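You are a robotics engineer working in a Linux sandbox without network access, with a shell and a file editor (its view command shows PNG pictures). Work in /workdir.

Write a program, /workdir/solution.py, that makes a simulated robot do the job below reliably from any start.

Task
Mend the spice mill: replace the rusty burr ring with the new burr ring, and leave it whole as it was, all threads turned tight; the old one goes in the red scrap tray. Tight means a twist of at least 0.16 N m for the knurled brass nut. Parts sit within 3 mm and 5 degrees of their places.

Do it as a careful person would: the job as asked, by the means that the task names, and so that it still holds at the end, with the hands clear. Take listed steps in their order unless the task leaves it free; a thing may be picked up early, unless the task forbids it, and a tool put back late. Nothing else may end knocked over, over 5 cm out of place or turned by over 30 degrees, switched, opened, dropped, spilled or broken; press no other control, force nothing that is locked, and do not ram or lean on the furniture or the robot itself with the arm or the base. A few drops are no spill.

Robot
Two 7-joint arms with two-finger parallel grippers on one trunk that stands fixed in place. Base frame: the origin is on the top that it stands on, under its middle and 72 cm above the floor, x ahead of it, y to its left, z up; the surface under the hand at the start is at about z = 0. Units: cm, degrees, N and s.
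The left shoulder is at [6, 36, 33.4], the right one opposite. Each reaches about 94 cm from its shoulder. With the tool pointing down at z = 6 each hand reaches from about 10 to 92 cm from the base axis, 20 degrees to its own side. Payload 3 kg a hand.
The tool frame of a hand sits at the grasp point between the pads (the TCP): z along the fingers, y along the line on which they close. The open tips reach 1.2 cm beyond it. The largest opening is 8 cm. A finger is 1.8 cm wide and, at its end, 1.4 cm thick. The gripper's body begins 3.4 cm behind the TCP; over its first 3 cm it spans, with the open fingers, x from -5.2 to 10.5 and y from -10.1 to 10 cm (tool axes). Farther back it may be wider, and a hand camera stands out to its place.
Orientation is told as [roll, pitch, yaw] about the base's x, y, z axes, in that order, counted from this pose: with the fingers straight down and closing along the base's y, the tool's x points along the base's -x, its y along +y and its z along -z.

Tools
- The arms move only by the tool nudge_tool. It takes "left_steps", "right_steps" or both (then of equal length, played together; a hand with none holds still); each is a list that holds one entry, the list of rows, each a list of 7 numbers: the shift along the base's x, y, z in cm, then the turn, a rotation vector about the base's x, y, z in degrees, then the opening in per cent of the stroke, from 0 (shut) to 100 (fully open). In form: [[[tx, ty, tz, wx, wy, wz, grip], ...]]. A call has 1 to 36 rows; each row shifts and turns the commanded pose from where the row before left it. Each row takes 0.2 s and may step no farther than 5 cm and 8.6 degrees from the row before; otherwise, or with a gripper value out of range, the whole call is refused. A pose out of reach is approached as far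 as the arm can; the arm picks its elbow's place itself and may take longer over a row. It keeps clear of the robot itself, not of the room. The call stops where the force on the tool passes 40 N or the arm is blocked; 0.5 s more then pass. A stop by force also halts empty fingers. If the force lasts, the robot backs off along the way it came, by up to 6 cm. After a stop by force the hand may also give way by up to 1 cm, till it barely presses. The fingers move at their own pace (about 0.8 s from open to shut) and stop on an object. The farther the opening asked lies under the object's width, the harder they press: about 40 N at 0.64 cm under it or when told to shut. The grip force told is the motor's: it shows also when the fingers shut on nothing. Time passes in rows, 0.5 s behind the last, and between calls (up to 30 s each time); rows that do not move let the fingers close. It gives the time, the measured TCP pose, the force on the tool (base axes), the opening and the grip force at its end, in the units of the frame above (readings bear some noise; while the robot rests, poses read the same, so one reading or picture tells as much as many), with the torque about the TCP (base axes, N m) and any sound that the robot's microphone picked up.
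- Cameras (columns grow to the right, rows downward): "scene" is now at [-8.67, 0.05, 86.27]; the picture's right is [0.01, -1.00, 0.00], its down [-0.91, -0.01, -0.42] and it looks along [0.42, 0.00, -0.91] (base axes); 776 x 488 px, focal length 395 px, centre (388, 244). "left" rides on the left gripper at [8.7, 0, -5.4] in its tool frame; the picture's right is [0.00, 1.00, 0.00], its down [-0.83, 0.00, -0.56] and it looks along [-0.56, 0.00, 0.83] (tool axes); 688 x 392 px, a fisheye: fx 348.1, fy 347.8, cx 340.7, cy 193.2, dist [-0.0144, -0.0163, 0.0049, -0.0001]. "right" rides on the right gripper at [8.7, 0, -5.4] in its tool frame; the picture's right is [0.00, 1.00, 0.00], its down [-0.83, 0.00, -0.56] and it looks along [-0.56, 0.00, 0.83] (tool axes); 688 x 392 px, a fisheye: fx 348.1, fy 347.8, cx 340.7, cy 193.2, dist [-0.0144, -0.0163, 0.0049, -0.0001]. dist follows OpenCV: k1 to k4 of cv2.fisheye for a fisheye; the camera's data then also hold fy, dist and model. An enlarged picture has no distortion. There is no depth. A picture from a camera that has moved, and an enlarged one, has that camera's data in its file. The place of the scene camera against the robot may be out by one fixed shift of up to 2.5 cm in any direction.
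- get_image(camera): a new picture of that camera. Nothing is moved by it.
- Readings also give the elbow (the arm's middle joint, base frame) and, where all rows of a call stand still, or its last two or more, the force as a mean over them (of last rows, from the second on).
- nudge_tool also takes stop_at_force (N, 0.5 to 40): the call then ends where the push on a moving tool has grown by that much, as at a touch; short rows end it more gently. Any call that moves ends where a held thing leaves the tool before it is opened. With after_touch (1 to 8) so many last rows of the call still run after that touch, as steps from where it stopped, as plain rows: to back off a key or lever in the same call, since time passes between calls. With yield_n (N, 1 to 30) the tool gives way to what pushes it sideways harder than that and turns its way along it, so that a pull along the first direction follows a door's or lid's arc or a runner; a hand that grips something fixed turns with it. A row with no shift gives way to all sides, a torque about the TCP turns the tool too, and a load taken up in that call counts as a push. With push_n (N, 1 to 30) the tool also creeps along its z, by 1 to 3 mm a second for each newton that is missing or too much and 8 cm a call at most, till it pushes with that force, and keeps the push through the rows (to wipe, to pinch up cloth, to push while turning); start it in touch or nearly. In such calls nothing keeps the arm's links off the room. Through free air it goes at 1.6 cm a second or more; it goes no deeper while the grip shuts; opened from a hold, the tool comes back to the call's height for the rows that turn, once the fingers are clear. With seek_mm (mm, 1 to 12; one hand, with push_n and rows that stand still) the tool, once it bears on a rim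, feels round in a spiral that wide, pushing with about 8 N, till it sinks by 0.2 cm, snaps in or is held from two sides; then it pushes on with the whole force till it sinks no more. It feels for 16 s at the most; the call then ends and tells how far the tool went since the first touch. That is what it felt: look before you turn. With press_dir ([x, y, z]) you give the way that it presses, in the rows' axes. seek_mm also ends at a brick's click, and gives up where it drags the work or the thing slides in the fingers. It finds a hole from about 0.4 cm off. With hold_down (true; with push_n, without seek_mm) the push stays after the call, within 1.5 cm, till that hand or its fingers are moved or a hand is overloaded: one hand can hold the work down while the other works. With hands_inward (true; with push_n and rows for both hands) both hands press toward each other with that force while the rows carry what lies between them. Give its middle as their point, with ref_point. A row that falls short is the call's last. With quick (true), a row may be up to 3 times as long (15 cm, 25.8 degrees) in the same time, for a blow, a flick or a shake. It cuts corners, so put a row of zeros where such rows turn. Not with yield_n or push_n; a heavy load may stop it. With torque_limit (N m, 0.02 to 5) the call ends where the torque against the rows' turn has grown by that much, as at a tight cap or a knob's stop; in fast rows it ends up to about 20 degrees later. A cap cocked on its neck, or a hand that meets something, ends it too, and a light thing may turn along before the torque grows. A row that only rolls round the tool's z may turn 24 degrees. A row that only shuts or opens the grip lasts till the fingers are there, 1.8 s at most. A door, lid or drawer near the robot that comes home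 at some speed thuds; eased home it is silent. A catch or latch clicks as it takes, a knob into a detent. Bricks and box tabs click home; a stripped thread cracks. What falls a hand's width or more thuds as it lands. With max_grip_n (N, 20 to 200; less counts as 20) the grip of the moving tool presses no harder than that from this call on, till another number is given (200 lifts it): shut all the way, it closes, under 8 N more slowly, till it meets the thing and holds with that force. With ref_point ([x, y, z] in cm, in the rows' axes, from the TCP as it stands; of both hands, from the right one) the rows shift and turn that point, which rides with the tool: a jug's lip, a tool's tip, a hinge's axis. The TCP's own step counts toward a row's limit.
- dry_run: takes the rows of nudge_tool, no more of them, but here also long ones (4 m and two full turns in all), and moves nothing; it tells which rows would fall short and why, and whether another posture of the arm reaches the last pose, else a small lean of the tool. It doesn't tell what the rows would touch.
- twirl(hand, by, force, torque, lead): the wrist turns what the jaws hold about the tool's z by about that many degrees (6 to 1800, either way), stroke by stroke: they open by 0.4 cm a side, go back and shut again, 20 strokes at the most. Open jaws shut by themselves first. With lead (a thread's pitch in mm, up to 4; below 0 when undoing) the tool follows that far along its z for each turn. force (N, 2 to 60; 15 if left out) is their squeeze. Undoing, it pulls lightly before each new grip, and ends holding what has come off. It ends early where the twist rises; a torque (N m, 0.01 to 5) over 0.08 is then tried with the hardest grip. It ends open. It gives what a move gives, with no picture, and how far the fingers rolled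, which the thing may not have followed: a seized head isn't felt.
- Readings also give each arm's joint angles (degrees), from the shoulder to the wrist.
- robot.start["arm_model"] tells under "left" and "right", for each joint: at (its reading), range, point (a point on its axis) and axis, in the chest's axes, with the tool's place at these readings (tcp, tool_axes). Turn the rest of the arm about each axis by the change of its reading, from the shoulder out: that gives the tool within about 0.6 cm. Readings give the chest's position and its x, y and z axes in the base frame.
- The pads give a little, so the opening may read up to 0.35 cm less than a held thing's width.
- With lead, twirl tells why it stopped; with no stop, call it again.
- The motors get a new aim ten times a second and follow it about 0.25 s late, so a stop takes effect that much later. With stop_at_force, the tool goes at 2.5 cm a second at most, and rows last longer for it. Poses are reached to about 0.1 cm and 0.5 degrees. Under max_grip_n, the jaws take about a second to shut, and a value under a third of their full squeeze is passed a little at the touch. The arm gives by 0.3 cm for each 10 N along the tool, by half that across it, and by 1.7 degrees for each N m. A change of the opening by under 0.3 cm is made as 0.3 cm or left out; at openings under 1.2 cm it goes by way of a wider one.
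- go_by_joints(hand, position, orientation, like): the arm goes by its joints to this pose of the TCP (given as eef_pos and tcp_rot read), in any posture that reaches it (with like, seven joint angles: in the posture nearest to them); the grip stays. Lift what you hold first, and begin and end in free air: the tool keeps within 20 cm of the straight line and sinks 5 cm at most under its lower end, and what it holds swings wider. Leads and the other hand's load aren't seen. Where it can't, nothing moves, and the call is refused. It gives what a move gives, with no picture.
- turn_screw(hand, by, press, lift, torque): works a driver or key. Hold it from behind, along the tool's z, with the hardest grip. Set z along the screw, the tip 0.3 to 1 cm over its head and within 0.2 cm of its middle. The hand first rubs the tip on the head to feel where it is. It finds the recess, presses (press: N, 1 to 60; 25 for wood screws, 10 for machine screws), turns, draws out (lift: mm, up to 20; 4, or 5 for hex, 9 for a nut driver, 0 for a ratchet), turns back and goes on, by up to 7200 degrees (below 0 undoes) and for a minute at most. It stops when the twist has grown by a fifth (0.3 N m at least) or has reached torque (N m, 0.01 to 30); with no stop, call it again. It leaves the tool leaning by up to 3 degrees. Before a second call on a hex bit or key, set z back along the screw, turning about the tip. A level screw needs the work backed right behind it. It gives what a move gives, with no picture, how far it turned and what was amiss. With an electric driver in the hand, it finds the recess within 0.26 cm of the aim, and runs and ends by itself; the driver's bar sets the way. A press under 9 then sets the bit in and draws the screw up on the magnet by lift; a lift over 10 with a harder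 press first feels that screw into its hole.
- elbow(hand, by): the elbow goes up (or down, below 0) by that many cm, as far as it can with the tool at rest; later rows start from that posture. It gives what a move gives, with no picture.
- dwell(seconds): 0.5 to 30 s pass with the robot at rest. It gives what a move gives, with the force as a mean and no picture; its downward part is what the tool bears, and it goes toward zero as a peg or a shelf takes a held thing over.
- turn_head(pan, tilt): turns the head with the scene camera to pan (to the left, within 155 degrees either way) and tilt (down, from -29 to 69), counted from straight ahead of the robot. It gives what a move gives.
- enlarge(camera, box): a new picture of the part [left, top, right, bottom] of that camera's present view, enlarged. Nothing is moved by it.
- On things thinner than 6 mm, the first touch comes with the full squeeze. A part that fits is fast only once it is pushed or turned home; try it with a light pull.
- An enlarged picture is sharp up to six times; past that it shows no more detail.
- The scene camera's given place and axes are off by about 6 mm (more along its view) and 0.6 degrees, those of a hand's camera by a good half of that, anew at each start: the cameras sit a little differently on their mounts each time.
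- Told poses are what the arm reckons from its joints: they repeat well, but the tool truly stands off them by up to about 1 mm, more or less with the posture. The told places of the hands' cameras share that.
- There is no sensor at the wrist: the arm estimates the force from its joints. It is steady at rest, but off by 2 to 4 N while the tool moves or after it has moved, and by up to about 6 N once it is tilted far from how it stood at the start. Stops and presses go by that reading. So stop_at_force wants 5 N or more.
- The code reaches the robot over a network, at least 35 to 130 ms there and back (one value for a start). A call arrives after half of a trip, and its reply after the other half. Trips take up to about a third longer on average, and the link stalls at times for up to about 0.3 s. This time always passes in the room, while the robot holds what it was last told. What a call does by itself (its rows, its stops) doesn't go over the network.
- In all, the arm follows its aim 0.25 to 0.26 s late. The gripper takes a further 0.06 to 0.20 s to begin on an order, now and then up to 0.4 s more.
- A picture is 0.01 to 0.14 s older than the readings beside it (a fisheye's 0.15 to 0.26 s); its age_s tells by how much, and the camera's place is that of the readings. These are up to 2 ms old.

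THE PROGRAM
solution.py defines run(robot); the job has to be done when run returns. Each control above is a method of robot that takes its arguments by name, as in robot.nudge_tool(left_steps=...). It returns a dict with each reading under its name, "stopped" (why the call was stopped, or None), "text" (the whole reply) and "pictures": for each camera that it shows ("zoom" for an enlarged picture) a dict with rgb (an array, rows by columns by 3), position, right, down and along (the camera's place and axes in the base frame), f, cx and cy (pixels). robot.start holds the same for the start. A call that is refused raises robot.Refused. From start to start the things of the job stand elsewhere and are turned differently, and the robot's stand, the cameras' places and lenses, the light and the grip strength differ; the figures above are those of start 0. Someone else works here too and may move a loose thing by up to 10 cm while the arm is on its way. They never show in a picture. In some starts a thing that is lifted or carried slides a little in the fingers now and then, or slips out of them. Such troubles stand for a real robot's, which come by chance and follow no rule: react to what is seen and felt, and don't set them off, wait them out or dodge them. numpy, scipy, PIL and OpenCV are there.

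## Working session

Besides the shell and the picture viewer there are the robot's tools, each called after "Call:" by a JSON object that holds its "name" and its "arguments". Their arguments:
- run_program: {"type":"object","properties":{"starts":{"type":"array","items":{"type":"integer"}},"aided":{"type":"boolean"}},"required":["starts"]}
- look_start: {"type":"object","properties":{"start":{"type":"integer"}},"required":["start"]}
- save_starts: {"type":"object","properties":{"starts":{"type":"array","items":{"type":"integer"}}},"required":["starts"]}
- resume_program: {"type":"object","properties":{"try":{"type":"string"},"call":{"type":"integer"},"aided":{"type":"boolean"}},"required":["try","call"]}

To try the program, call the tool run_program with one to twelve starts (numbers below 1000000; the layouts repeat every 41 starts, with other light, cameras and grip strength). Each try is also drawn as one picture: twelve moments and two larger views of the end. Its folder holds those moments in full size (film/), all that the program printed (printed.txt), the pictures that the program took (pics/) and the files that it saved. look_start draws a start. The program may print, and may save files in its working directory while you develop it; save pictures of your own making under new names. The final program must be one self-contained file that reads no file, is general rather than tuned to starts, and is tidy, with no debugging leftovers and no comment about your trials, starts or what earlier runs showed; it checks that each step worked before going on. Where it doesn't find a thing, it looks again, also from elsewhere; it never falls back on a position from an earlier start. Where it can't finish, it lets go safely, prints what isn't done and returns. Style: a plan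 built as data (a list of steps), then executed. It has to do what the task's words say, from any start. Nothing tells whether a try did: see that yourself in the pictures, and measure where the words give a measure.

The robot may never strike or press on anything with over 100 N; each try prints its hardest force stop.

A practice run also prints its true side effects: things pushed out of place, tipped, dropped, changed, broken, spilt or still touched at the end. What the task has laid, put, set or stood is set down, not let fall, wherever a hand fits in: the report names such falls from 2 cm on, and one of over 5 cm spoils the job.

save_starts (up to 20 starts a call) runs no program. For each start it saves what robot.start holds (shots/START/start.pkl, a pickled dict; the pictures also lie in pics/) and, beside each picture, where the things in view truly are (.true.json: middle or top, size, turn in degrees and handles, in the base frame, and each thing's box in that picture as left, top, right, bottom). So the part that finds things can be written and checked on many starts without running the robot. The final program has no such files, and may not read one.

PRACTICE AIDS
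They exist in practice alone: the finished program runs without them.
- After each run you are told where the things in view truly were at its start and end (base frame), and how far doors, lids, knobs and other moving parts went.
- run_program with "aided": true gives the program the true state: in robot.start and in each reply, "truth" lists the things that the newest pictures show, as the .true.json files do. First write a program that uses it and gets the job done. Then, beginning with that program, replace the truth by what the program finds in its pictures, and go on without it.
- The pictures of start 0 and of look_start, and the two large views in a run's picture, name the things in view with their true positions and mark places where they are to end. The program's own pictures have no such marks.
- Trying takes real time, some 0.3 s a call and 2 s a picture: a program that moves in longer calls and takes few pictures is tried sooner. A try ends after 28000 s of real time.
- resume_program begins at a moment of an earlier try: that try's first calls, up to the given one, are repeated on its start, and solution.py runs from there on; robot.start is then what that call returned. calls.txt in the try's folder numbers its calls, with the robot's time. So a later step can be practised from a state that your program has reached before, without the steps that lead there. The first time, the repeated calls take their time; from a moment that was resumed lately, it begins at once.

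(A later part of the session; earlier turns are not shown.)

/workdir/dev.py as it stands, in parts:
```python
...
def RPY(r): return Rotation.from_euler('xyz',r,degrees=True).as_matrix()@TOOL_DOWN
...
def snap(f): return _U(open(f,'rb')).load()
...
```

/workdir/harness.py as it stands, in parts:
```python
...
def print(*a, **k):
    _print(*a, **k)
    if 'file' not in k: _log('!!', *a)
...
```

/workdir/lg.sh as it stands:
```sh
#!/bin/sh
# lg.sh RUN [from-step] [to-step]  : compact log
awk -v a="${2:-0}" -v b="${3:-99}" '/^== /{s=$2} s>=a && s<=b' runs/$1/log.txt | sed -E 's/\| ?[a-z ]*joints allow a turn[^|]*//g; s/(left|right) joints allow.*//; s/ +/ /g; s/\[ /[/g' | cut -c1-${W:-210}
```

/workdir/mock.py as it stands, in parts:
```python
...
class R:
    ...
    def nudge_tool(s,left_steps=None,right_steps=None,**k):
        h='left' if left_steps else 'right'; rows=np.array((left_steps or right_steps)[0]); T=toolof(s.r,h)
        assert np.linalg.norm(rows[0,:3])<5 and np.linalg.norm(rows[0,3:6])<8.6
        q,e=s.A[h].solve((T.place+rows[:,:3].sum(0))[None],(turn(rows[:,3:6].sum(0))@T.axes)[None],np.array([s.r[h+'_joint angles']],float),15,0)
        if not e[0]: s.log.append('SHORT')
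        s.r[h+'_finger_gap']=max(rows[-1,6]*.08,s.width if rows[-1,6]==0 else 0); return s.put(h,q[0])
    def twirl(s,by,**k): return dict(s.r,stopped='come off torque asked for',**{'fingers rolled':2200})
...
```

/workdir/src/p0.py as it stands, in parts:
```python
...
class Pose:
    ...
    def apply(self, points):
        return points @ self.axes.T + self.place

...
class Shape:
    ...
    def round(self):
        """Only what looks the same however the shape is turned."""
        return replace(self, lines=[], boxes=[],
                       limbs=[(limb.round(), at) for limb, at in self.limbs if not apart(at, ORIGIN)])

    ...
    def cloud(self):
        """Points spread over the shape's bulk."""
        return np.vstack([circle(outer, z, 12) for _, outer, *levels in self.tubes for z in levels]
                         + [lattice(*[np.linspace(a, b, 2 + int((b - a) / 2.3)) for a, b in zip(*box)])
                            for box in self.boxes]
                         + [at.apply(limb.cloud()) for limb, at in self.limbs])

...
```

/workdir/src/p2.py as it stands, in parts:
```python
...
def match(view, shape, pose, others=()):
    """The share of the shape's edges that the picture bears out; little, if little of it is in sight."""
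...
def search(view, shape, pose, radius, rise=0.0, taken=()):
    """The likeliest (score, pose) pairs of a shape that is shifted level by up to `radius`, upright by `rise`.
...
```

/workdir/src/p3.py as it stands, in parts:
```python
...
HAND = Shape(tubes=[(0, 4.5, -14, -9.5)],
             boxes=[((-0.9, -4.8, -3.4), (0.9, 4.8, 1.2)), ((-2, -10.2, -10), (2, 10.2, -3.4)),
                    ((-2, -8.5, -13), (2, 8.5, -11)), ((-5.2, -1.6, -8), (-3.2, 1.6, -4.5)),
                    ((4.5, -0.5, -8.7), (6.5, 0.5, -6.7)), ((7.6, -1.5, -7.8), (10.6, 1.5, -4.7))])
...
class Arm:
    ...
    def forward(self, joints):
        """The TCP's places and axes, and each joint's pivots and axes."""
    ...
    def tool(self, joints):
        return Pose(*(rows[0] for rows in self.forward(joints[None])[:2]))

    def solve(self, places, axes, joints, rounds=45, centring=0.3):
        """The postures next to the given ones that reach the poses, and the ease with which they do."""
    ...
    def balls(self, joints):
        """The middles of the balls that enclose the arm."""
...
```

```bash
cd /workdir; W=200 ./lg.sh 031_start108 6 6 | grep -v 'enlarge\|get_image\|dwell\|evid\|match\|fit (\|locate_t' | head -50;  W=230 ./lg.sh 031_start114 3 4 | grep -v 'enlarge\|get_image\|dwell\|evid\|match\|fit (\|locate_t' | head -24
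```

```text
== 6 put the rusty ring in the scrap tray calls 108
 truth green spi [35.6, -18.0, 8.6] -40.0; new burr [22.4, -11.3, 1.1] 42.0; brass hop [28.0, -29.0, 2.7] 1.0; steel cra [9.9, -9.2, 1.9] 150.0; knurled b [18.8, -23.0, 1.0] 125.0; rusty bur [35.6, -1
> pick left rusty ring 
 #109 t368 nudge l [28.0, -28.95, 15.0] [-0.2, -0.3, -89.6] F [1.2, -2.5, -0.7] gap 5.97 
 #110 t369 go_by l [27.94, -29.0, 21.04] [-0.1, -0.4, -89.6] F [-0.9, -1.2, -2.4] gap 5.97 q [76 31 -5 93 4 56 -20] d1 
 #111 t371 go_by l [35.63, -18.03, 21.52] [0.0, 44.9, -107.7] F [-0.9, -3.8, -1.3] gap 5.97 q [70 42 1 74 -26 101 -33] d1 
 locate (35.59 -18.02 0.00|-40.1^0.0) r3 -> (35.58 -17.91 -0.02|-40.1^0.0) q 0.52
 #114 t377 nudge l {'stop_at_force': 7.0} [35.58, -18.04, 12.4] [0.0, 45.0, -107.7] F [0.3, -5.1, -0.9] gap 5.97 
 #117 t379 nudge l {'stop_at_force': 7.0} [35.65, -17.99, 11.44] [0.0, 45.0, -107.7] F [-1.1, -4.7, -0.9] gap 5.97 
 #118 t381 nudge l [35.6, -18.0, 11.56] [0.1, 45.0, -107.6] F [-1.6, -3.3, 1.6] gap 4.1 
 #119 t383 nudge l [35.66, -18.0, 21.47] [0.0, 45.0, -107.7] F [0.2, -4.3, -1.9] gap 4.1 
> check_hold left
 hold: tcp in part (-0.01 0.03 2.63|-67.8^45.0) tilt 45.0
 #122 t386 go_by l [35.69, -17.88, 27.4] [0.0, 45.0, -107.7] F [1.5, -4.0, -1.0] gap 4.1 q [69 39 2 71 -27 107 -36] d0 
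 #123 t388 go_by l [47.6, -35.5, 12.99] [-0.2, 44.9, -177.6] F [-0.1, -3.3, -2.2] gap 4.1 q [69 62 -5 58 -49 53 -82] d1 
> hunt tray (47.50 -35.50 0.00|85.0^0.0) 
 spot_tray 0.65 (48.00 -35.00 0.00|80.0^0.0)
!! put the rusty ring in the scrap tray: the left hand cannot get at the tray
> bring right rusty ring 
> park left right 
 #126 t399 cpu7.7 go_by l [35.95, -18.19, 25.63] [4.6, 22.1, -96.8] F [0.6, -2.2, -3.1] gap 4.1 q [67 26 -1 92 -15 79 -27] d2 
 #127 t401 go_by l [12.98, 1.01, 36.7] [0.0, 45.1, -37.9] F [-0.6, -3.0, -1.7] gap 4.1 q [67 -10 0 125 20 105 26] d1 
 #128 t402 go_by l [13.04, 1.01, 12.64] [-0.2, 44.9, -37.8] F [-0.4, -2.8, 1.1] gap 4.1 q [65 13 3 138 22 72 16] d3 
> check_hold left
 hold: tcp in part (-0.03 0.05 2.56|-69.1^45.0) tilt 45.0
> set_down left (13.00 1.00 0.00|30.0^0.0)
 #131 t408 nudge l {'stop_at_force': 7.0} [12.97, 1.1, 3.45] [-0.1, 45.1, -39.3] F [-1.7, -2.8, 0.6] gap 4.1 
 #132 t410 nudge l {'stop_at_force': 7.0} [12.97, 0.95, 2.56] [-0.1, 45.1, -39.3] F [-2.2, -2.5, 1.4] gap 4.1 stopped in row 7 (left hand): the force on the tool changed by as much as was asked; the c
 #133 t411 nudge l [12.97, 0.95, 2.55] [-0.1, 45.1, -39.3] F [-2.5, -2.5, 1.1] gap 6.02 
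 #134 t413 nudge l [12.99, 1.0, 12.65] [0.5, 45.0, -38.9] F [-1.9, -2.2, -0.5] gap 6.02 
 locate (13.00 1.00 0.00|30.0^0.0) r3 -> (12.93 0.95 0.03|29.2^0.0) q 0.80
> pick right rusty ring 
 #137 t416 nudge r [26.52, -23.4, 72.21] [-0.2, 22.0, 31.4] F [-1.6, 0.7, -3.7] gap 5.99 
 #138 t418 go_by l [13.1, 1.0, 36.63] [0.4, 45.0, -38.9] F [-2.7, -3.5, 1.2] gap 6.02 q [62 -9 4 125 20 106 25] d3 
 #139 t420 go_by l [17.44, 14.8, 72.19] [0.0, 21.9, -61.6] F [-0.1, -2.3, -0.8] gap 6.02 q [60 -20 1 75 0 147 -1] d2 
 #140 t423 cpu1.2 go_by r [29.05, 1.44, 43.12] [25.0, -8.0, 125.5] F [-0.7, 0.3, -0.8] gap 5.99 q [47 -8 4 111 14 99 -77] d5 
 #141 t426 go_by r [12.91, 1.0, 12.37] [0.1, -28.0, -158.0] F [-0.4, 0.7, -2.1] gap 5.99 q [70 4 2 148 28 50 -152] d5 
 locate (12.93 0.95 0.00|29.2^0.0) r3 -> (12.94 0.79 0.12|28.6^0.0) q 0.80
 #144 t432 nudge r {'stop_at_force': 7.0} [12.95, 0.73, 3.24] [-0.2, -27.7, -159.0] F [-2.3, 0.1, 0.0] gap 5.99 
 #147 t434 nudge r {'stop_at_force': 7.0} [12.98, 0.84, 2.42] [0.2, -28.1, -159.1] F [-1.9, 0.5, -1.4] gap 5.99 
 #148 t436 nudge r [12.95, 0.85, 2.46] [-0.1, -28.2, -158.9] F [-0.5, 3.5, 1.9] gap 4.13 
 #149 t438 nudge r [12.94, 0.78, 12.34] [-0.2, -28.3, -159.0] F [-0.6, 1.0, -3.8] gap 4.13 
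> check_hold right
 hold: tcp in part (0.07 0.00 2.33|170.1^28.0) tilt -28.0
 #152 t441 go_by r [12.87, 0.9, 26.31] [-0.2, -28.5, -158.9] F [0.5, 0.6, -2.2] gap 4.13 q [67 -14 2 143 23 71 -143] d2 
 #153 t442 go_by r [19.73, -0.45, 26.45] [-0.2, -28.6, -170.6] F [0.5, 1.2, -2.1] gap 0.0 q [59 -13 0 142 23 71 -142] d29 heard: thud | stopped (right hand): the held thing left the tool; the commande
!! put the rusty ring in the scrap tray: the rusty ring has slipped out of the fingers
> recover rusty ring
> hunt rusty ring (19.64 -0.47 24.12|19.2^0.6) 
> identify rusty ring 
== 3 unscrew the nut calls 37
 truth green spi [42.3, -24.3, 8.6] -38.0; new burr [31.1, -17.1, 1.1] -82.0; brass hop [42.3, -24.3, 11.7] -38.0; steel cra [45.2, -26.6, 16.7] -38.0; knurled b [42.3, -24.3, 17.1] -38.0; rusty bur [42.3, -24.3, 10.1] -38.0; scra
> pick left nut 
 #38 t58 cpu3.3 nudge l [43.11, -24.22, 24.97] [-0.2, 0.0, 132.9] F [-0.5, -0.9, -0.1] gap 4.51 
 #39 t59 go_by l [42.27, -24.35, 27.58] [0.0, 0.0, 142.6] F [0.3, 0.4, -0.9] gap 4.51 q [58 30 2 84 -1 66 -158] d3 
 locate (42.32 -24.35 0.00|-37.3^0.0) r3 -> (42.34 -24.36 0.02|-37.2^0.0) q 0.71
 #42 t66 nudge l {'stop_at_force': 7.0} [42.35, -24.35, 18.27] [0.0, 0.1, 142.7] F [-0.5, -0.6, -1.1] gap 4.51 
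 #45 t68 nudge l {'stop_at_force': 7.0} [42.26, -24.32, 17.6] [0.0, 0.1, 142.7] F [1.0, -2.0, 0.6] gap 4.51 
 #46 t69 nudge l [42.25, -24.33, 17.61] [0.0, 0.1, 142.7] F [0.8, -2.3, 0.5] gap 2.74 
keys ['stopped', 'text', 'time', 'chest position', 'chest axes', 'head pan, tilt', 'fingers rolled', 'strokes', 'truth', 'pictures']
 #47 t136 twirl l {'by': -1080} [42.31, -24.33, 17.79] [-0.2, 0.2, 62.6] F [0.4, -1.5, 0.2] gap 4.25 fingers rolled: -1000.0 | strokes: 6
 #48 t211 twirl l {'by': -1080} [42.27, -24.4, 17.98] [-0.1, -0.2, 52.9] F [0.3, -1.8, -1.6] gap 4.25 fingers rolled: -890.0 | strokes: 6
 #49 t272 twirl l {'by': -1080} [42.35, -24.34, 18.06] [0.0, 0.1, -133.8] F [-0.5, -1.6, 0.4] gap 4.29 fingers rolled: -378.0 | strokes: 6 | stopped: it turns too hard, or the strokes slip, at about 0.78 N m
 #50 t340 twirl l {'by': -1080} [42.23, -24.28, 18.12] [0.1, -0.3, 141.3] F [-0.2, -3.8, -0.3] gap 4.25 fingers rolled: -322.0 | strokes: 7
 #51 t382 twirl l {'by': -1080} [42.23, -24.39, 18.82] [0.3, 0.4, 41.0] F [0.1, -1.7, -1.8] gap 2.55 fingers rolled: -442.0 | strokes: 6 | stopped: it has come off its thread and is still held
 #52 t383 nudge l [42.23, -24.39, 18.79] [0.3, 0.4, 41.0] F [0.2, -1.8, -1.8] gap 2.55 
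 #53 t385 nudge l [42.25, -24.38, 27.51] [0.3, 0.4, 41.0] F [-1.2, -3.8, -1.2] gap 2.55 
> check_hold left
 hold: tcp in part (0.18 -0.02 1.44|180.0^0.0) tilt -0.0
> park left
 #56 t389 go_by l [30.84, 1.05, 11.38] [-0.2, 0.0, 0.2] F [0.5, -2.6, -0.7] gap 2.55 q [53 6 2 151 0 23 55] d7 
> check_hold left
 hold: tcp in part (0.18 -0.02 1.44|180.0^0.0) tilt -0.0
> set_down left (31.00 1.00 0.00|180.0^0.0)
```

```bash
cd /workdir; for r in runs/02[24]_* runs/031_*; do echo -n "${r#runs/} "; awk '/^== /{s=$2} s==3' $r/log.txt | grep twirl | python -c "
import sys,re
for l in sys.stdin:
    p=re.findall(r'\[([^\]]*)\]',l); z=p[0].split(',')[2]; print(re.search(r'rolled: (\S+)',l).group(1)[:-2]+'/'+re.search(r'strokes: (\d+)',l).group(1)+'@'+z.strip(), (re.search(r'stopped: (.*)',l) or [0,''])[1].replace('it has come off its thread and is still held','OFF')[-22:],end=' ')
"; grep -A1 '^== [34] ' $r/log.txt | grep -o 'green spi [^;]*' | awk '{printf " yaw %s", $NF}'; echo; done
```

```text
022_start125 -810/6@18.03  -900/6@18.31  -900/6@18.99 OFF  yaw -42.0 yaw -42.0
022_start148 
022_start150 -941/6@17.79  -890/6@18.12  -430/6@18.17  -445/8@18.36  -260/2@18.91 OFF  yaw -135.0 yaw -132.0
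022_start153 -520/6@17.63  -880/6@17.92  -720/5@18.1  -420/5@18.67 OFF  yaw 2.0 yaw 2.0
024_start140 -970/6@17.84  -900/6@18.1  -650/6@18.18  -130/2@18.7 OFF  yaw -73.0 yaw -72.0
024_start159 -930/6@17.84  -890/6@18.03  -600/6@18.68 OFF  yaw -1.0 yaw 0.0
024_start189 -900/6@17.82  -900/6@18.04  -540/4@18.63 OFF  yaw -38.0 yaw -38.0
024_start191 -990/6@17.96  -880/6@18.15  -600/6@18.87 OFF  yaw -135.0 yaw -135.0
031_start101 -940/6@17.92  -900/6@18.25  -600/8@18.88 OFF  yaw -62.0 yaw -62.0
031_start102 -800/5@17.84  -900/6@18.03  -589/6@18.31  -130/2@18.78 OFF  yaw -103.0 yaw -102.0
031_start103 -940/6@17.84  -890/6@18.05  -360/3@18.62 OFF  yaw -22.0 yaw -22.0
031_start104 -970/6@17.82  -890/6@18.0  -540/4@18.72 OFF  yaw -126.0 yaw -126.0
031_start105 -1020/6@17.77  -720/5@17.94  -720/5@18.66 OFF  yaw -49.0 yaw -49.0
031_start106 -980/6@17.8  -910/6@18.04  -540/4@18.63 OFF  yaw -32.0 yaw -32.0
031_start108 -1010/6@17.94  -900/6@18.25  -900/7@18.98 OFF  yaw -40.0 yaw -40.0
031_start111 -1000/6@17.85  -900/6@18.13  -360/3@18.82 OFF  yaw -97.0 yaw -97.0
031_start113 -1000/6@17.85  -900/6@18.04  -900/6@18.4  -720/5@18.65  -180/2@19.11 OFF  yaw -61.0 yaw -61.0
031_start114 -1000/6@17.79  -890/6@17.98  -378/6@18.06 lip, at about 0.78 N m -322/7@18.12  -442/6@18.82 OFF  yaw -38.0 yaw -22.0
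031_start115 -1020/6@17.86  -720/5@18.05  -540/4@18.65 OFF  yaw -119.0 yaw -119.0
031_start116 -930/6@17.76  -890/6@17.98  -540/4@18.52 OFF  yaw -3.0 yaw -3.0
```

```bash
cd /workdir; cat > solution.py <<'E'
import numpy as np
def run(robot):
    def show():
        r=robot.get_image(camera='left'); t={x['name']:x for x in r.get('truth') or []}
        print('   ', [(n[:7],t[n]['centre'],t[n]['yaw'],t[n]['tilt']) for n in ('green spice mill','steel crank','knurled brass nut') if n in t])
    show()
    for by in (150,120,60,60,60,60,60,120):
        r=robot.twirl(hand='left',by=-by,force=20,lead=-1.0,torque=0.08); print(r['fingers rolled'],r['strokes'],r['stopped'],r['left_eef_pos'],r['left_contact_force'],r['left_moment'],r['left_finger_gap']); show()
        if r['stopped'] and 'come off' in r['stopped']: break
    robot.enlarge(camera='left',box=[240,100,440,300])
E
```

```text
(no output)
```

Call:
{"name": "resume_program", "arguments": {"try": "031_start114", "call": 48, "aided": true}}

```text
start 114: the program ran to its end; ended at 358 s after 18 calls; force stops 0; side effects: none; picture: runs/032_start114/film.png
truly, at the start (base frame, cm): green spice mill middle [42.3, -24.3, 8.6], turned -38.0 degrees; new burr ring middle [31.1, -17.1, 1.1], turned -82.0 degrees; brass hopper middle [42.3, -24.3, 11.7], turned -38.0 degrees; steel crank middle [45.2, -26.6, 16.7], turned -38.0 degrees; knurled brass nut middle [42.3, -24.3, 17.1], turned -38.0 degrees; rusty burr ring middle [42.3, -24.3, 10.1], turned -38.0 degrees; scrap top [54.4, -55.0, 0.4], turned -26.0 degrees; leaflet middle [63.3, -8.9, 13.3], turned -57.0 degrees; red scrap tray middle [54.4, -55.0, 1.3], turned -26.0 degrees
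truly, at the end (base frame, cm): green spice mill middle [42.3, -24.3, 8.6], turned -38.0 degrees; new burr ring middle [31.1, -17.1, 1.1], turned -82.0 degrees; brass hopper middle [42.3, -24.3, 11.7], turned -38.0 degrees; steel crank middle [45.3, -26.7, 16.4], turned -38.0 degrees; knurled brass nut middle [42.3, -24.3, 17.7], turned 7.0 degrees; rusty burr ring middle [42.3, -24.3, 10.1], turned -38.0 degrees; scrap top [54.4, -55.0, 0.4], turned -26.0 degrees; leaflet middle [63.3, -8.9, 13.3], turned -57.0 degrees; red scrap tray middle [54.4, -55.0, 1.3], turned -26.0 degrees
    [('green s', [42.3, -24.3, 8.6], -38.0, 0), ('steel c', [45.3, -26.7, 16.4], -38.0, 5), ('knurled', [42.3, -24.3, 17.7], 50.0, 0)]
-150.0 4 None [42.29, -24.32, 18.04] [-0.4, -1.7, 0.3] [0.22, -0.17, 0.05] 4.33
    [('green s', [42.3, -24.3, 8.6], -38.0, 0), ('steel c', [45.3, -26.7, 16.4], -38.0, 5), ('knurled', [42.3, -24.3, 17.7], -165.0, 0)]
-120.0 2 None [42.34, -24.34, 18.06] [-0.4, -1.8, -0.4] [0.27, -0.08, 0.0] 4.25
    [('green s', [42.3, -24.3, 8.6], -38.0, 0), ('steel c', [45.3, -26.7, 16.4], -38.0, 5), ('knurled', [42.3, -24.3, 17.7], -46.0, 0)]
-60.0 1 None [42.36, -24.33, 18.04] [0.1, -0.9, -0.5] [-0.02, 0.0, -0.24] 4.07
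    [('green s', [42.3, -24.3, 8.6], -38.0, 0), ('steel c', [45.3, -26.7, 16.4], -38.0, 5), ('knurled', [42.3, -24.3, 17.7], 14.0, 0)]
-60.0 1 None [42.37, -24.25, 18.04] [-1.3, -3.0, -1.8] [0.46, -0.07, 0.08] 4.07
    [('green s', [42.3, -24.3, 8.6], -38.0, 0), ('steel c', [45.3, -26.7, 16.4], -38.0, 5), ('knurled', [42.3, -24.3, 17.7], 65.0, 0)]
-60.0 1 None [42.33, -24.34, 18.05] [0.6, -3.7, -0.9] [0.44, 0.12, -0.13] 4.03
    [('green s', [42.3, -24.3, 8.6], -38.0, 0), ('steel c', [45.3, -26.7, 16.4], -38.0, 5), ('knurled', [42.3, -24.3, 17.7], 121.0, 0)]
-60.0 1 None [42.31, -24.33, 18.09] [-0.2, -2.3, 1.3] [0.39, 0.02, -0.07] 4.25
    [('green s', [42.3, -24.3, 8.6], -38.0, 0), ('steel c', [45.3, -26.7, 16.4], -38.0, 5), ('knurled', [42.3, -24.3, 17.7], -178.0, 0)]
-60.0 1 None [42.34, -24.31, 18.11] [-0.2, -2.3, -0.2] [0.53, 0.07, 0.02] 4.25
    [('green s', [42.3, -24.3, 8.6], -38.0, 0), ('steel c', [45.3, -26.7, 16.4], -38.0, 5), ('knurled', [42.3, -24.3, 17.7], -114.0, 0)]
-120.0 2 None [42.35, -24.3, 18.16] [-0.4, -1.1, -2.1] [0.32, -0.18, -0.03] 4.03
    [('green s', [42.3, -24.3, 8.6], -38.0, 0), ('steel c', [45.3, -26.7, 16.4], -38.0, 5), ('knurled', [42.3, -24.3, 17.7], 7.0, 0)]
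```

```bash
cd /workdir; cat > solution.py <<'E'
import numpy as np
def run(robot):
    def show():
        r=robot.get_image(camera='left'); t={x['name']:x for x in r.get('truth') or []}
        print('   ', [(n[:7],t[n]['centre'],t[n]['yaw'],t[n]['tilt']) for n in ('green spice mill','steel crank','knurled brass nut') if n in t])
    def p(tag,r): print(tag,r.get('fingers rolled'),r.get('strokes'),(r['stopped'] or '')[:60],r['left_eef_pos'],r['left_contact_force'],r['left_finger_gap'])
    for by in (0,180,180,180,180):
        if by: r=robot.twirl(hand='left',by=-by,force=20,lead=-1.0,torque=0.08); p('twirl',r)
        r=robot.nudge_tool(left_steps=[[[0,0,0,0,0,0,0]]]); p('shut',r); z=r['left_eef_pos'][2]
        r=robot.nudge_tool(left_steps=[[[0,0,.15,0,0,0,0]]*10],stop_at_force=7); p('pull',r); show()
        if not r['stopped']: break
        r=robot.nudge_tool(left_steps=[[[0,0,0,0,0,0,56]]]); p('open',r)
        r=robot.nudge_tool(left_steps=[[[*(np.array([42.32,-24.35,z])-r['left_eef_pos']),0,0,0,56]]]); p('back',r)
E
```

```text
(no output)
```

Call:
{"name": "resume_program", "arguments": {"try": "031_start114", "call": 48, "aided": true}}

```text
start 114: the program ran to its end; ended at 280 s after 15 calls; force stops 0; side effects: sm nut is still touched; picture: runs/033_start114/film.png
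truly, at the start (base frame, cm): green spice mill middle [42.3, -24.3, 8.6], turned -38.0 degrees; new burr ring middle [31.1, -17.1, 1.1], turned -82.0 degrees; brass hopper middle [42.3, -24.3, 11.7], turned -38.0 degrees; steel crank middle [45.2, -26.6, 16.7], turned -38.0 degrees; knurled brass nut middle [42.3, -24.3, 17.1], turned -38.0 degrees; rusty burr ring middle [42.3, -24.3, 10.1], turned -38.0 degrees; scrap top [54.4, -55.0, 0.4], turned -26.0 degrees; leaflet middle [63.3, -8.9, 13.3], turned -57.0 degrees; red scrap tray middle [54.4, -55.0, 1.3], turned -26.0 degrees
truly, at the end (base frame, cm): green spice mill middle [42.3, -24.3, 8.6], turned -38.0 degrees; new burr ring middle [31.1, -17.1, 1.1], turned -82.0 degrees; brass hopper middle [42.3, -24.4, 11.7], turned -38.0 degrees; steel crank middle [45.3, -26.7, 16.4], turned -38.0 degrees; knurled brass nut middle [42.4, -24.3, 19.7], turned 48.0 degrees; rusty burr ring middle [42.3, -24.4, 10.1], turned -38.0 degrees; scrap top [54.4, -55.0, 0.4], turned -26.0 degrees; leaflet middle [63.3, -8.9, 13.3], turned -57.0 degrees; red scrap tray middle [54.4, -55.0, 1.3], turned -26.0 degrees
shut None None  [42.26, -24.42, 17.99] [0.3, -1.8, -1.5] 2.74
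pull None None stopped in row 4 (left hand): the force on the tool changed  [42.26, -24.42, 17.99] [0.2, -1.5, -1.7] 2.74
    [('green s', [42.3, -24.3, 8.6], -38.0, 0), ('steel c', [45.3, -26.7, 16.4], -38.0, 5), ('knurled', [42.3, -24.3, 17.7], 50.0, 0)]
open None None  [42.26, -24.42, 18.0] [0.4, -1.8, -1.7] 4.51
back None None  [42.32, -24.3, 18.01] [0.2, -3.2, -0.7] 4.51
twirl -180.0 3  [42.3, -24.35, 18.04] [0.1, -2.3, -0.2] 4.25
shut None None  [42.3, -24.35, 18.04] [0.1, -2.4, -0.2] 2.74
pull None None stopped in row 4 (left hand): the force on the tool changed  [42.3, -24.35, 18.04] [-0.1, -2.2, -0.2] 2.74
    [('green s', [42.3, -24.3, 8.6], -38.0, 0), ('steel c', [45.3, -26.7, 16.4], -38.0, 5), ('knurled', [42.3, -24.3, 17.7], -131.0, 0)]
open None None  [42.29, -24.35, 18.04] [-0.1, -2.3, -0.2] 4.51
back None None  [42.29, -24.35, 18.04] [-0.1, -2.4, -0.2] 4.51
twirl -180.0 3 it has come off its thread and is still held [42.29, -24.34, 18.54] [-0.6, -2.1, -0.8] 2.77
shut None None  [42.29, -24.34, 18.52] [-0.7, -2.1, -1.0] 2.74
pull None None  [42.36, -24.38, 20.03] [0.2, -0.9, -1.8] 2.74
    [('green s', [42.3, -24.3, 8.6], -38.0, 0), ('steel c', [45.3, -26.7, 16.4], -38.0, 5), ('knurled', [42.4, -24.3, 19.7], 48.0, 0)]
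```

```bash
cd /workdir; cat > t47.py <<'E'
from dev import *
import re
def seg(p,a,b):
    t=np.clip(((p-a)@(b-a))/((b-a)@(b-a)),0,1); return np.linalg.norm(p-(a+t[:,None]*(b-a)),axis=1)
def feats(job,side,q):
    h=job.hands[side]; arm=h.arm; pl,ax,piv,axes=arm.forward(q[None]); tool=Pose(pl[0],ax[0]); pts=tool.apply(HAND.cloud()); B=arm.balls(q[None])[0]
    ob=job.hands[1-side].arm.pivots[0]; own=arm.pivots[0]
    wrist=piv[0,4]; along=axes[0,4]*((piv[0,3]-wrist)@axes[0,4])
    f=dict(fore=seg(pts,wrist+.2*along,wrist+along).min())
    f['h_mast']=np.hypot(*pts[:,:2].T).min(); f['w_mast']=np.hypot(*B[6:,:2].T).min()
    f['h_oth']=np.hypot(*(pts-ob)[:,:2].T).min(); f['w_oth']=np.hypot(*(B[6:]-ob)[:,:2].T).min()
    f['h_own']=np.hypot(*(pts-own)[:,:2].T).min()
    return f
ok=[];bad=[]
for run in sorted(glob.glob('runs/031_*')+glob.glob('runs/02[456]_*')):
    job=snap(sorted(glob.glob(run+'/step*.pkl'))[-1])[0]; q={}
    for l in open(run+'/log.txt'):
        m=re.match(r'\s+#(\d+) t\d+ +(?:cpu\S+)? ?(go_by|nudge) ([lr]) (\{.*?\})? ?\[(.*?)\] \[(.*?)\]',l)
        if 'REFUSED' in l and '[' in l:
            bad.append((run[5:],'ref',feats(job,0,np.array(re.findall(r'\[(.*?)\]',l)[1].split(),float)),0)); continue
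        if not m: continue
        s='lr'.index(m.group(3)); p=np.array(eval(m.group(5))); R=RPY(eval(m.group(6)))
        if m.group(2)=='go_by': q[s]=np.array(re.search(r'q \[(.*?)\]',l).group(1).split(),float)
        elif s in q and m.group(4): q[s]=job.hands[s].arm.solve(p[None],R[None],q[s][None].copy(),12,0)[0][0]
        else: continue
        if p[2]<32: (bad if 'out of reach' in l else ok).append((run[5:],m.group(1),feats(job,s,q[s]),q[s].round()))
for b in bad: print(b[0],b[1],{k:round(float(v),1) for k,v in b[2].items()},b[3])
for k in ok[0][2]: print(k,[(round(float(o[2][k]),1),o[0][-3:],o[1]) for o in sorted(ok,key=lambda o:o[2][k])[:60:6]])
E
python t47.py
```

```text
025_start153 ref {'fore': 14.4, 'h_mast': 13.2, 'w_mast': 17.5, 'h_oth': 16.4, 'w_oth': 19.7, 'h_own': 41.8} 0
031_start105 173 {'fore': 15.1, 'h_mast': 29.8, 'w_mast': 19.6, 'h_oth': 9.3, 'w_oth': 16.6, 'h_own': 58.0} [ 65.  40.   9. 101. -94.  28. -63.]
031_start106 ref {'fore': 15.7, 'h_mast': 23.0, 'w_mast': 15.0, 'h_oth': 9.0, 'w_oth': 17.5, 'h_own': 52.0} 0
031_start106 84 {'fore': 15.8, 'h_mast': 22.6, 'w_mast': 12.4, 'h_oth': 9.2, 'w_oth': 17.5, 'h_own': 51.6} [ 82.  29.  -4. 114.   5.  32. -16.]
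031_start113 186 {'fore': 15.1, 'h_mast': 14.2, 'w_mast': 17.9, 'h_oth': 9.4, 'w_oth': 22.8, 'h_own': 43.5} [ 65.  27.   9. 117.  41.  64.  39.]
031_start116 ref {'fore': 11.7, 'h_mast': 14.0, 'w_mast': 11.6, 'h_oth': 23.4, 'w_oth': 29.8, 'h_own': 37.7} 0
fore [(11.0, '153', '290'), (11.9, '115', '205'), (12.1, '191', '120'), (12.3, '101', '101'), (12.4, '116', '213'), (12.6, '191', '192'), (12.8, '106', '130'), (12.9, '153', '209'), (13.0, '159', '122'), (13.0, '115', '213')]
h_mast [(6.5, '106', '24'), (7.4, '106', '165'), (7.6, '106', '155'), (7.8, '106', '252'), (8.0, '106', '295'), (8.1, '159', '285'), (8.2, '153', '371'), (8.2, '106', '277'), (8.3, '159', '57'), (8.3, '106', '223')]
w_mast [(3.2, '159', '118'), (8.5, '159', '108'), (9.0, '189', '105'), (9.5, '102', '230'), (9.9, '106', '36'), (10.0, '106', '194'), (10.1, '106', '190'), (10.2, '106', '240'), (10.3, '106', '244'), (10.3, '106', '226')]
h_oth [(9.1, '105', '170'), (9.7, '113', '183'), (10.3, '159', '227'), (10.4, '106', '89'), (10.7, '113', '173'), (10.8, '105', '209'), (10.9, '140', '248'), (11.1, '140', '251'), (11.2, '159', '122'), (11.4, '153', '505')]
w_oth [(15.2, '159', '257'), (16.6, '105', '176'), (17.5, '106', '85'), (17.6, '189', '189'), (17.8, '189', '248'), (17.9, '189', '220'), (17.9, '105', '54'), (18.1, '189', '27'), (18.3, '113', '248'), (18.6, '105', '197')]
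h_own [(20.8, '140', '127'), (22.0, '153', '421'), (23.6, '140', '199'), (25.7, '104', '129'), (26.4, '111', '155'), (27.1, '111', '148'), (27.4, '111', '149'), (28.2, '153', '374'), (29.2, '108', '147'), (29.6, '101', '193')]
```

```bash
cd /workdir; wc -l src/*.py; cat build.sh; cat src/p0.py src/p1.py
```

```text
  221 src/p0.py
   45 src/p1.py
  374 src/p2.py
  176 src/p3.py
  179 src/p4.py
  715 src/p5.py
 1710 total
#!/bin/sh
# build.sh final | build.sh dev [extra python]
cd /workdir
if [ "$1" = final ]; then cat src/p*.py > solution.py; else cat src/p*.py harness.py > solution.py; echo "$2" >> solution.py; fi
python -c "import ast;ast.parse(open('solution.py').read())"; wc -l solution.py
"""Mend the spice mill: take it apart, swap the burr ring and put it together again.

Lengths are in cm, angles in degrees, forces in N, all in the robot's base frame.
"""
from dataclasses import dataclass, field, replace

import cv2
import numpy as np
from scipy.ndimage import gaussian_filter
from scipy.sparse.csgraph import dijkstra
from scipy.spatial.transform import Rotation

UP = np.array([0.0, 0.0, 1.0])
TOOL_DOWN = np.diag([-1.0, 1.0, -1.0])


class Setback(Exception):
    """A step has not worked; it may be tried again."""


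class OutOfReach(Setback):
    """The hand has no clear way there."""


# ------------------------------------------------------------------ geometry

def turn(vector):
    """The rotation matrix of a rotation vector in degrees."""
    return Rotation.from_rotvec(vector, degrees=True).as_matrix()


def spin(angle):
    """A turn about the vertical."""
    return turn(UP * angle)


def tool_axes(yaw, tilt=0.0):
    """The axes of a hand that is turned by yaw and leans by tilt, camera uppermost."""
    return spin(yaw) @ turn([0.0, tilt, 0.0]) @ TOOL_DOWN


def wrap(angle, period=360.0):
    return (angle + period / 2) % period - period / 2


def heading(way):
    return np.degrees(np.arctan2(way[1], way[0]))


def circle(radius, z=0.0, count=36):
    angle = np.arange(count) * 2 * np.pi / count
    return np.column_stack([radius * np.cos(angle), radius * np.sin(angle), np.full(count, z)])


def lattice(*axes):
    """All combinations of the given coordinates, one to a row."""
    return np.stack(np.meshgrid(*axes, indexing="ij"), -1).reshape(-1, len(axes))


@dataclass
class Pose:
    place: np.ndarray
    axes: np.ndarray = field(default_factory=lambda: np.eye(3))

    @staticmethod
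    def upright(x, y, z=0.0, yaw=0.0):
        return Pose(np.array([x, y, z], float), spin(yaw))

    def __matmul__(self, other):
        return Pose(self.apply(other.place), self.axes @ other.axes)

    def inverse(self):
        return Pose(-self.place @ self.axes, self.axes.T)

    def apply(self, points):
        return points @ self.axes.T + self.place

    def local(self, points):
        return (points - self.place) @ self.axes

    def shifted(self, by):
        return Pose(self.place + by, self.axes)

    def raised(self, by):
        return self.shifted(UP * by)

    @property
    def yaw(self):
        """Where the y axis points, counted from the base's y."""
        return np.degrees(np.arctan2(-self.axes[0, 1], self.axes[1, 1]))

    @property
    def lean(self):
        return np.degrees(np.arccos(np.clip(self.axes[2, 2], -1, 1)))


ORIGIN = Pose(np.zeros(3))


def apart(a, b):
    """The level distance between two poses."""
    return np.hypot(*(a.place - b.place)[:2])


def twist(a, b):
    """The angle by which one pose is turned against the other."""
    return np.degrees(Rotation.from_matrix(a.axes @ b.axes.T).magnitude())


def best_of(results):
    """The (score, pose) pair with the highest score."""
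    return max(results, key=lambda result: result[0], default=(0.0, None))


# -------------------------------------------------------------------- shapes

@dataclass
class Shape:
    """A turned part with its origin on its axis, at its foot."""
    rims: list = field(default_factory=list)     # round edges: (radius, z)
    sides: list = field(default_factory=list)    # cylinders seen in outline: (radius, z0, z1)
    lines: list = field(default_factory=list)    # straight edges, which tell its yaw: (a, b)
    tubes: list = field(default_factory=list)    # its bulk: (inner radius, outer radius, z0, z1)
    boxes: list = field(default_factory=list)    # more bulk: (low corner, high corner)
    limbs: list = field(default_factory=list)    # other shapes that are fixed to it: (shape, pose)

    def topped(self, other, z):
        """This shape with another one standing on it at that height."""
        return replace(self, limbs=[*self.limbs, (other, Pose(UP * z))])

    def round(self):
        """Only what looks the same however the shape is turned."""
        return replace(self, lines=[], boxes=[],
                       limbs=[(limb.round(), at) for limb, at in self.limbs if not apart(at, ORIGIN)])

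    def unround(self):
        """Only the edges that tell how the shape is turned."""
        return replace(self, rims=[], sides=[],
                       limbs=[(limb if apart(at, ORIGIN) else limb.unround(), at) for limb, at in self.limbs])

    def edges(self, eye):
        """Points on the edges and their directions, for an eye at that place."""
        points, ways, segments = [np.zeros((0, 3))], [np.zeros((0, 3))], list(self.lines)
        for limb, at in self.limbs:
            limb_points, limb_ways = limb.edges(at.local(eye))
            points.append(at.apply(limb_points))
            ways.append(limb_ways @ at.axes.T)
        for radius, z in self.rims:
            rim = circle(radius, z, int(30 + 14 * radius))
            points.append(rim)
            ways.append(np.cross(UP, rim) / radius)
        distance, bearing = np.hypot(*eye[:2]), np.arctan2(eye[1], eye[0])
        for radius, z0, z1 in self.sides:
            for side in (-1, 1) if distance > 1.5 * radius else ():
                angle = bearing + side * np.arccos(radius / distance)
                x, y = radius * np.cos(angle), radius * np.sin(angle)
                segments.append(((x, y, z0), (x, y, z1)))
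        for a, b in np.array(segments, float):
            length = np.linalg.norm(b - a)
            share = np.linspace(0.12, 0.88, int(5 + 3 * length))[:, None]
            points.append(a + share * (b - a))
            ways.append(np.tile((b - a) / length, (len(share), 1)))
        return np.vstack(points), np.vstack(ways)

    def hides(self, points, eye, skin=0.04):
        """Which of the points this shape hides from the eye."""
        ray = eye - points
        ray[np.abs(ray) < 1e-9] = 1e-9
        hidden = np.zeros(len(points), bool)
        nearest = -(points[:, :2] * ray[:, :2]).sum(1) / (ray[:, :2] ** 2).sum(1)

        def radius(t):
            return np.hypot(*(points[:, :2] + t[:, None] * ray[:, :2]).T)

        for inner, outer, z0, z1 in self.tubes:
            t = np.clip((np.array([[z0 + skin], [z1 - skin]]) - points[:, 2]) / ray[:, 2], 0, 1)
            t0, t1 = t.min(0), t.max(0)
            hidden |= ((t1 > t0) & (radius(np.clip(nearest, t0, t1)) < outer - skin)
                       & (np.maximum(radius(t0), radius(t1)) > inner + skin))
        for low, high in np.array(self.boxes, float):
            t = (np.array([[low + skin], [high - skin]]) - points) / ray
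            hidden |= np.maximum(t.min(0).max(1), 0) < np.minimum(t.max(0).min(1), 1)
        for limb, at in self.limbs:
            hidden |= limb.hides(at.local(points), at.local(eye))
        return hidden

    def distance(self, points):
        """How far each point lies from the shape's bulk, holes filled."""
        gaps = [np.hypot(np.maximum(np.hypot(points[..., 0], points[..., 1]) - outer, 0),
                         points[..., 2] - np.clip(points[..., 2], z0, z1)) for _, outer, z0, z1 in self.tubes]
        gaps += [np.linalg.norm(points - np.clip(points, low, high), axis=-1) for low, high in self.boxes]
        return np.min(gaps + [limb.distance(at.local(points)) for limb, at in self.limbs], 0)

    def cloud(self):
        """Points spread over the shape's bulk."""
        return np.vstack([circle(outer, z, 12) for _, outer, *levels in self.tubes for z in levels]
                         + [lattice(*[np.linspace(a, b, 2 + int((b - a) / 2.3)) for a, b in zip(*box)])
                            for box in self.boxes]
                         + [at.apply(limb.cloud()) for limb, at in self.limbs])

    def ball(self):
        """The middle and the radius of a ball that holds the shape."""
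        points = self.cloud()
        middle = (points.min(0) + points.max(0)) / 2
        return middle, np.linalg.norm(points - middle, axis=1).max()


def both_sides(lines):
    """These lines and their mirror images across the part's x axis."""
    return lines + [tuple((x, -y, z) for x, y, z in line) for line in lines]


def both_ends(lines):
    """These lines and their mirror images across the part's y axis."""
    return lines + [tuple((-x, y, z) for x, y, z in line) for line in lines]


def rectangle(x, y, z):
    return both_ends([((x, -y, z), (x, y, z))]) + both_sides([((-x, y, z), (x, y, z))])


MILL = Shape(
    rims=[(6.0, 1.1), (3.9, 8.9), (3.8, 9.0), (2.47, 10.0), (2.17, 10.0)],
    sides=[(0.55, 11.5, 14.7)],
    lines=(both_sides(both_ends([((0.37, 2.14, 10.0), (0.37, 2.44, 10.0)), ((0.37, 2.44, 9.0), (0.37, 2.44, 10.0))]))
           + both_sides([((3.7, 0.91, 5.48), (5.3, 0.91, 4.28))]) + rectangle(0.45, 0.45, 15.98)),
    tubes=[(0, 6.0, 0, 1.1), (0, 3.4, 0, 8.3), (0, 3.9, 8.3, 9.0), (2.17, 2.47, 9.0, 10.0),
           (0, 0.55, 9.0, 14.8), (0, 0.45, 14.8, 16.1), (0, 0.3, 16.1, 17.3)])
RING = Shape(
    rims=[(2.1, 2.25), (1.66, 2.25), (2.1, 0.0), (1.2, 0.0)],
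    sides=[(2.1, 0.1, 2.2)],
    lines=both_sides(both_ends([((0.3, 2.1, 0.9), (0.3, 2.45, 0.9)), ((0.3, 2.45, 0.1), (0.3, 2.45, 0.9))])
                     + [((-0.3, 2.45, 0.9), (0.3, 2.45, 0.9))]),
    tubes=[(1.65, 2.1, 0, 2.25), (1.42, 2.1, 0, 1.1)],
    boxes=[((-0.3, 2.0, 0.1), (0.3, 2.45, 0.9)), ((-0.3, -2.45, 0.1), (0.3, -2.0, 0.9))])
HOPPER = Shape(
    rims=[(2.56, 5.28), (2.85, 5.3), (2.95, 5.08)],
    sides=[(2.88, 0.5, 4.7)],
    tubes=[(2.565, 2.87, 0, 5.3), (1.7, 2.6, 2.4, 2.6)])
KNOB = Shape(
    rims=[(0.7, 3.83)],
    sides=[(1.12, 1.5, 3.2)],
    tubes=[(0, 0.7, 0.4, 3.83), (0, 1.12, 1.5, 3.2)])
CRANK = Shape(
    rims=[(1.3, 1.35), (1.3, 0.0)],
    sides=[(1.3, 0.1, 1.3)],
    lines=rectangle(0.48, 0.48, 1.4) + both_sides([((1.5, 0.62, 0.42), (6.5, 0.62, 0.42))]),
    tubes=[(0.55, 1.3, 0, 1.4)],
    boxes=[((1.0, -0.62, 0.1), (8.3, 0.62, 0.42))],
    limbs=[(KNOB, Pose.upright(7.55, 0))])
NUT = Shape(
    rims=[(1.335, 1.48), (1.39, 0.41)],
    sides=[(1.37, 0.45, 1.45)],
    tubes=[(0, 0.9, 0, 1.7), (0, 1.35, 0.4, 1.5)])


def fingers(gap):
    """The two fingers in the tool's frame."""
    y = gap / 2
    return Shape(
        lines=both_sides([((1, y + 0.805, -0.65), (1, y + 0.805, 0.81)), ((1, y + 1.28, -0.65), (1, y + 1.28, 0.81)),
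                          ((1, y, 0.81), (1, y + 0.8, 0.81)), ((-1, y, -0.58), (-1, y + 0.68, -0.58)),
                          ((1, y + 0.68, -0.65), (-1, y + 0.68, -0.58)), ((1, y + 1.4, -0.68), (1, y + 2.15, -1.9))]),
        boxes=[((-1, y - 0.03, -0.58), (1, y + 1.28, 0.85)), ((-1, -y - 1.28, -0.58), (1, 0.03 - y, 0.85))])
```

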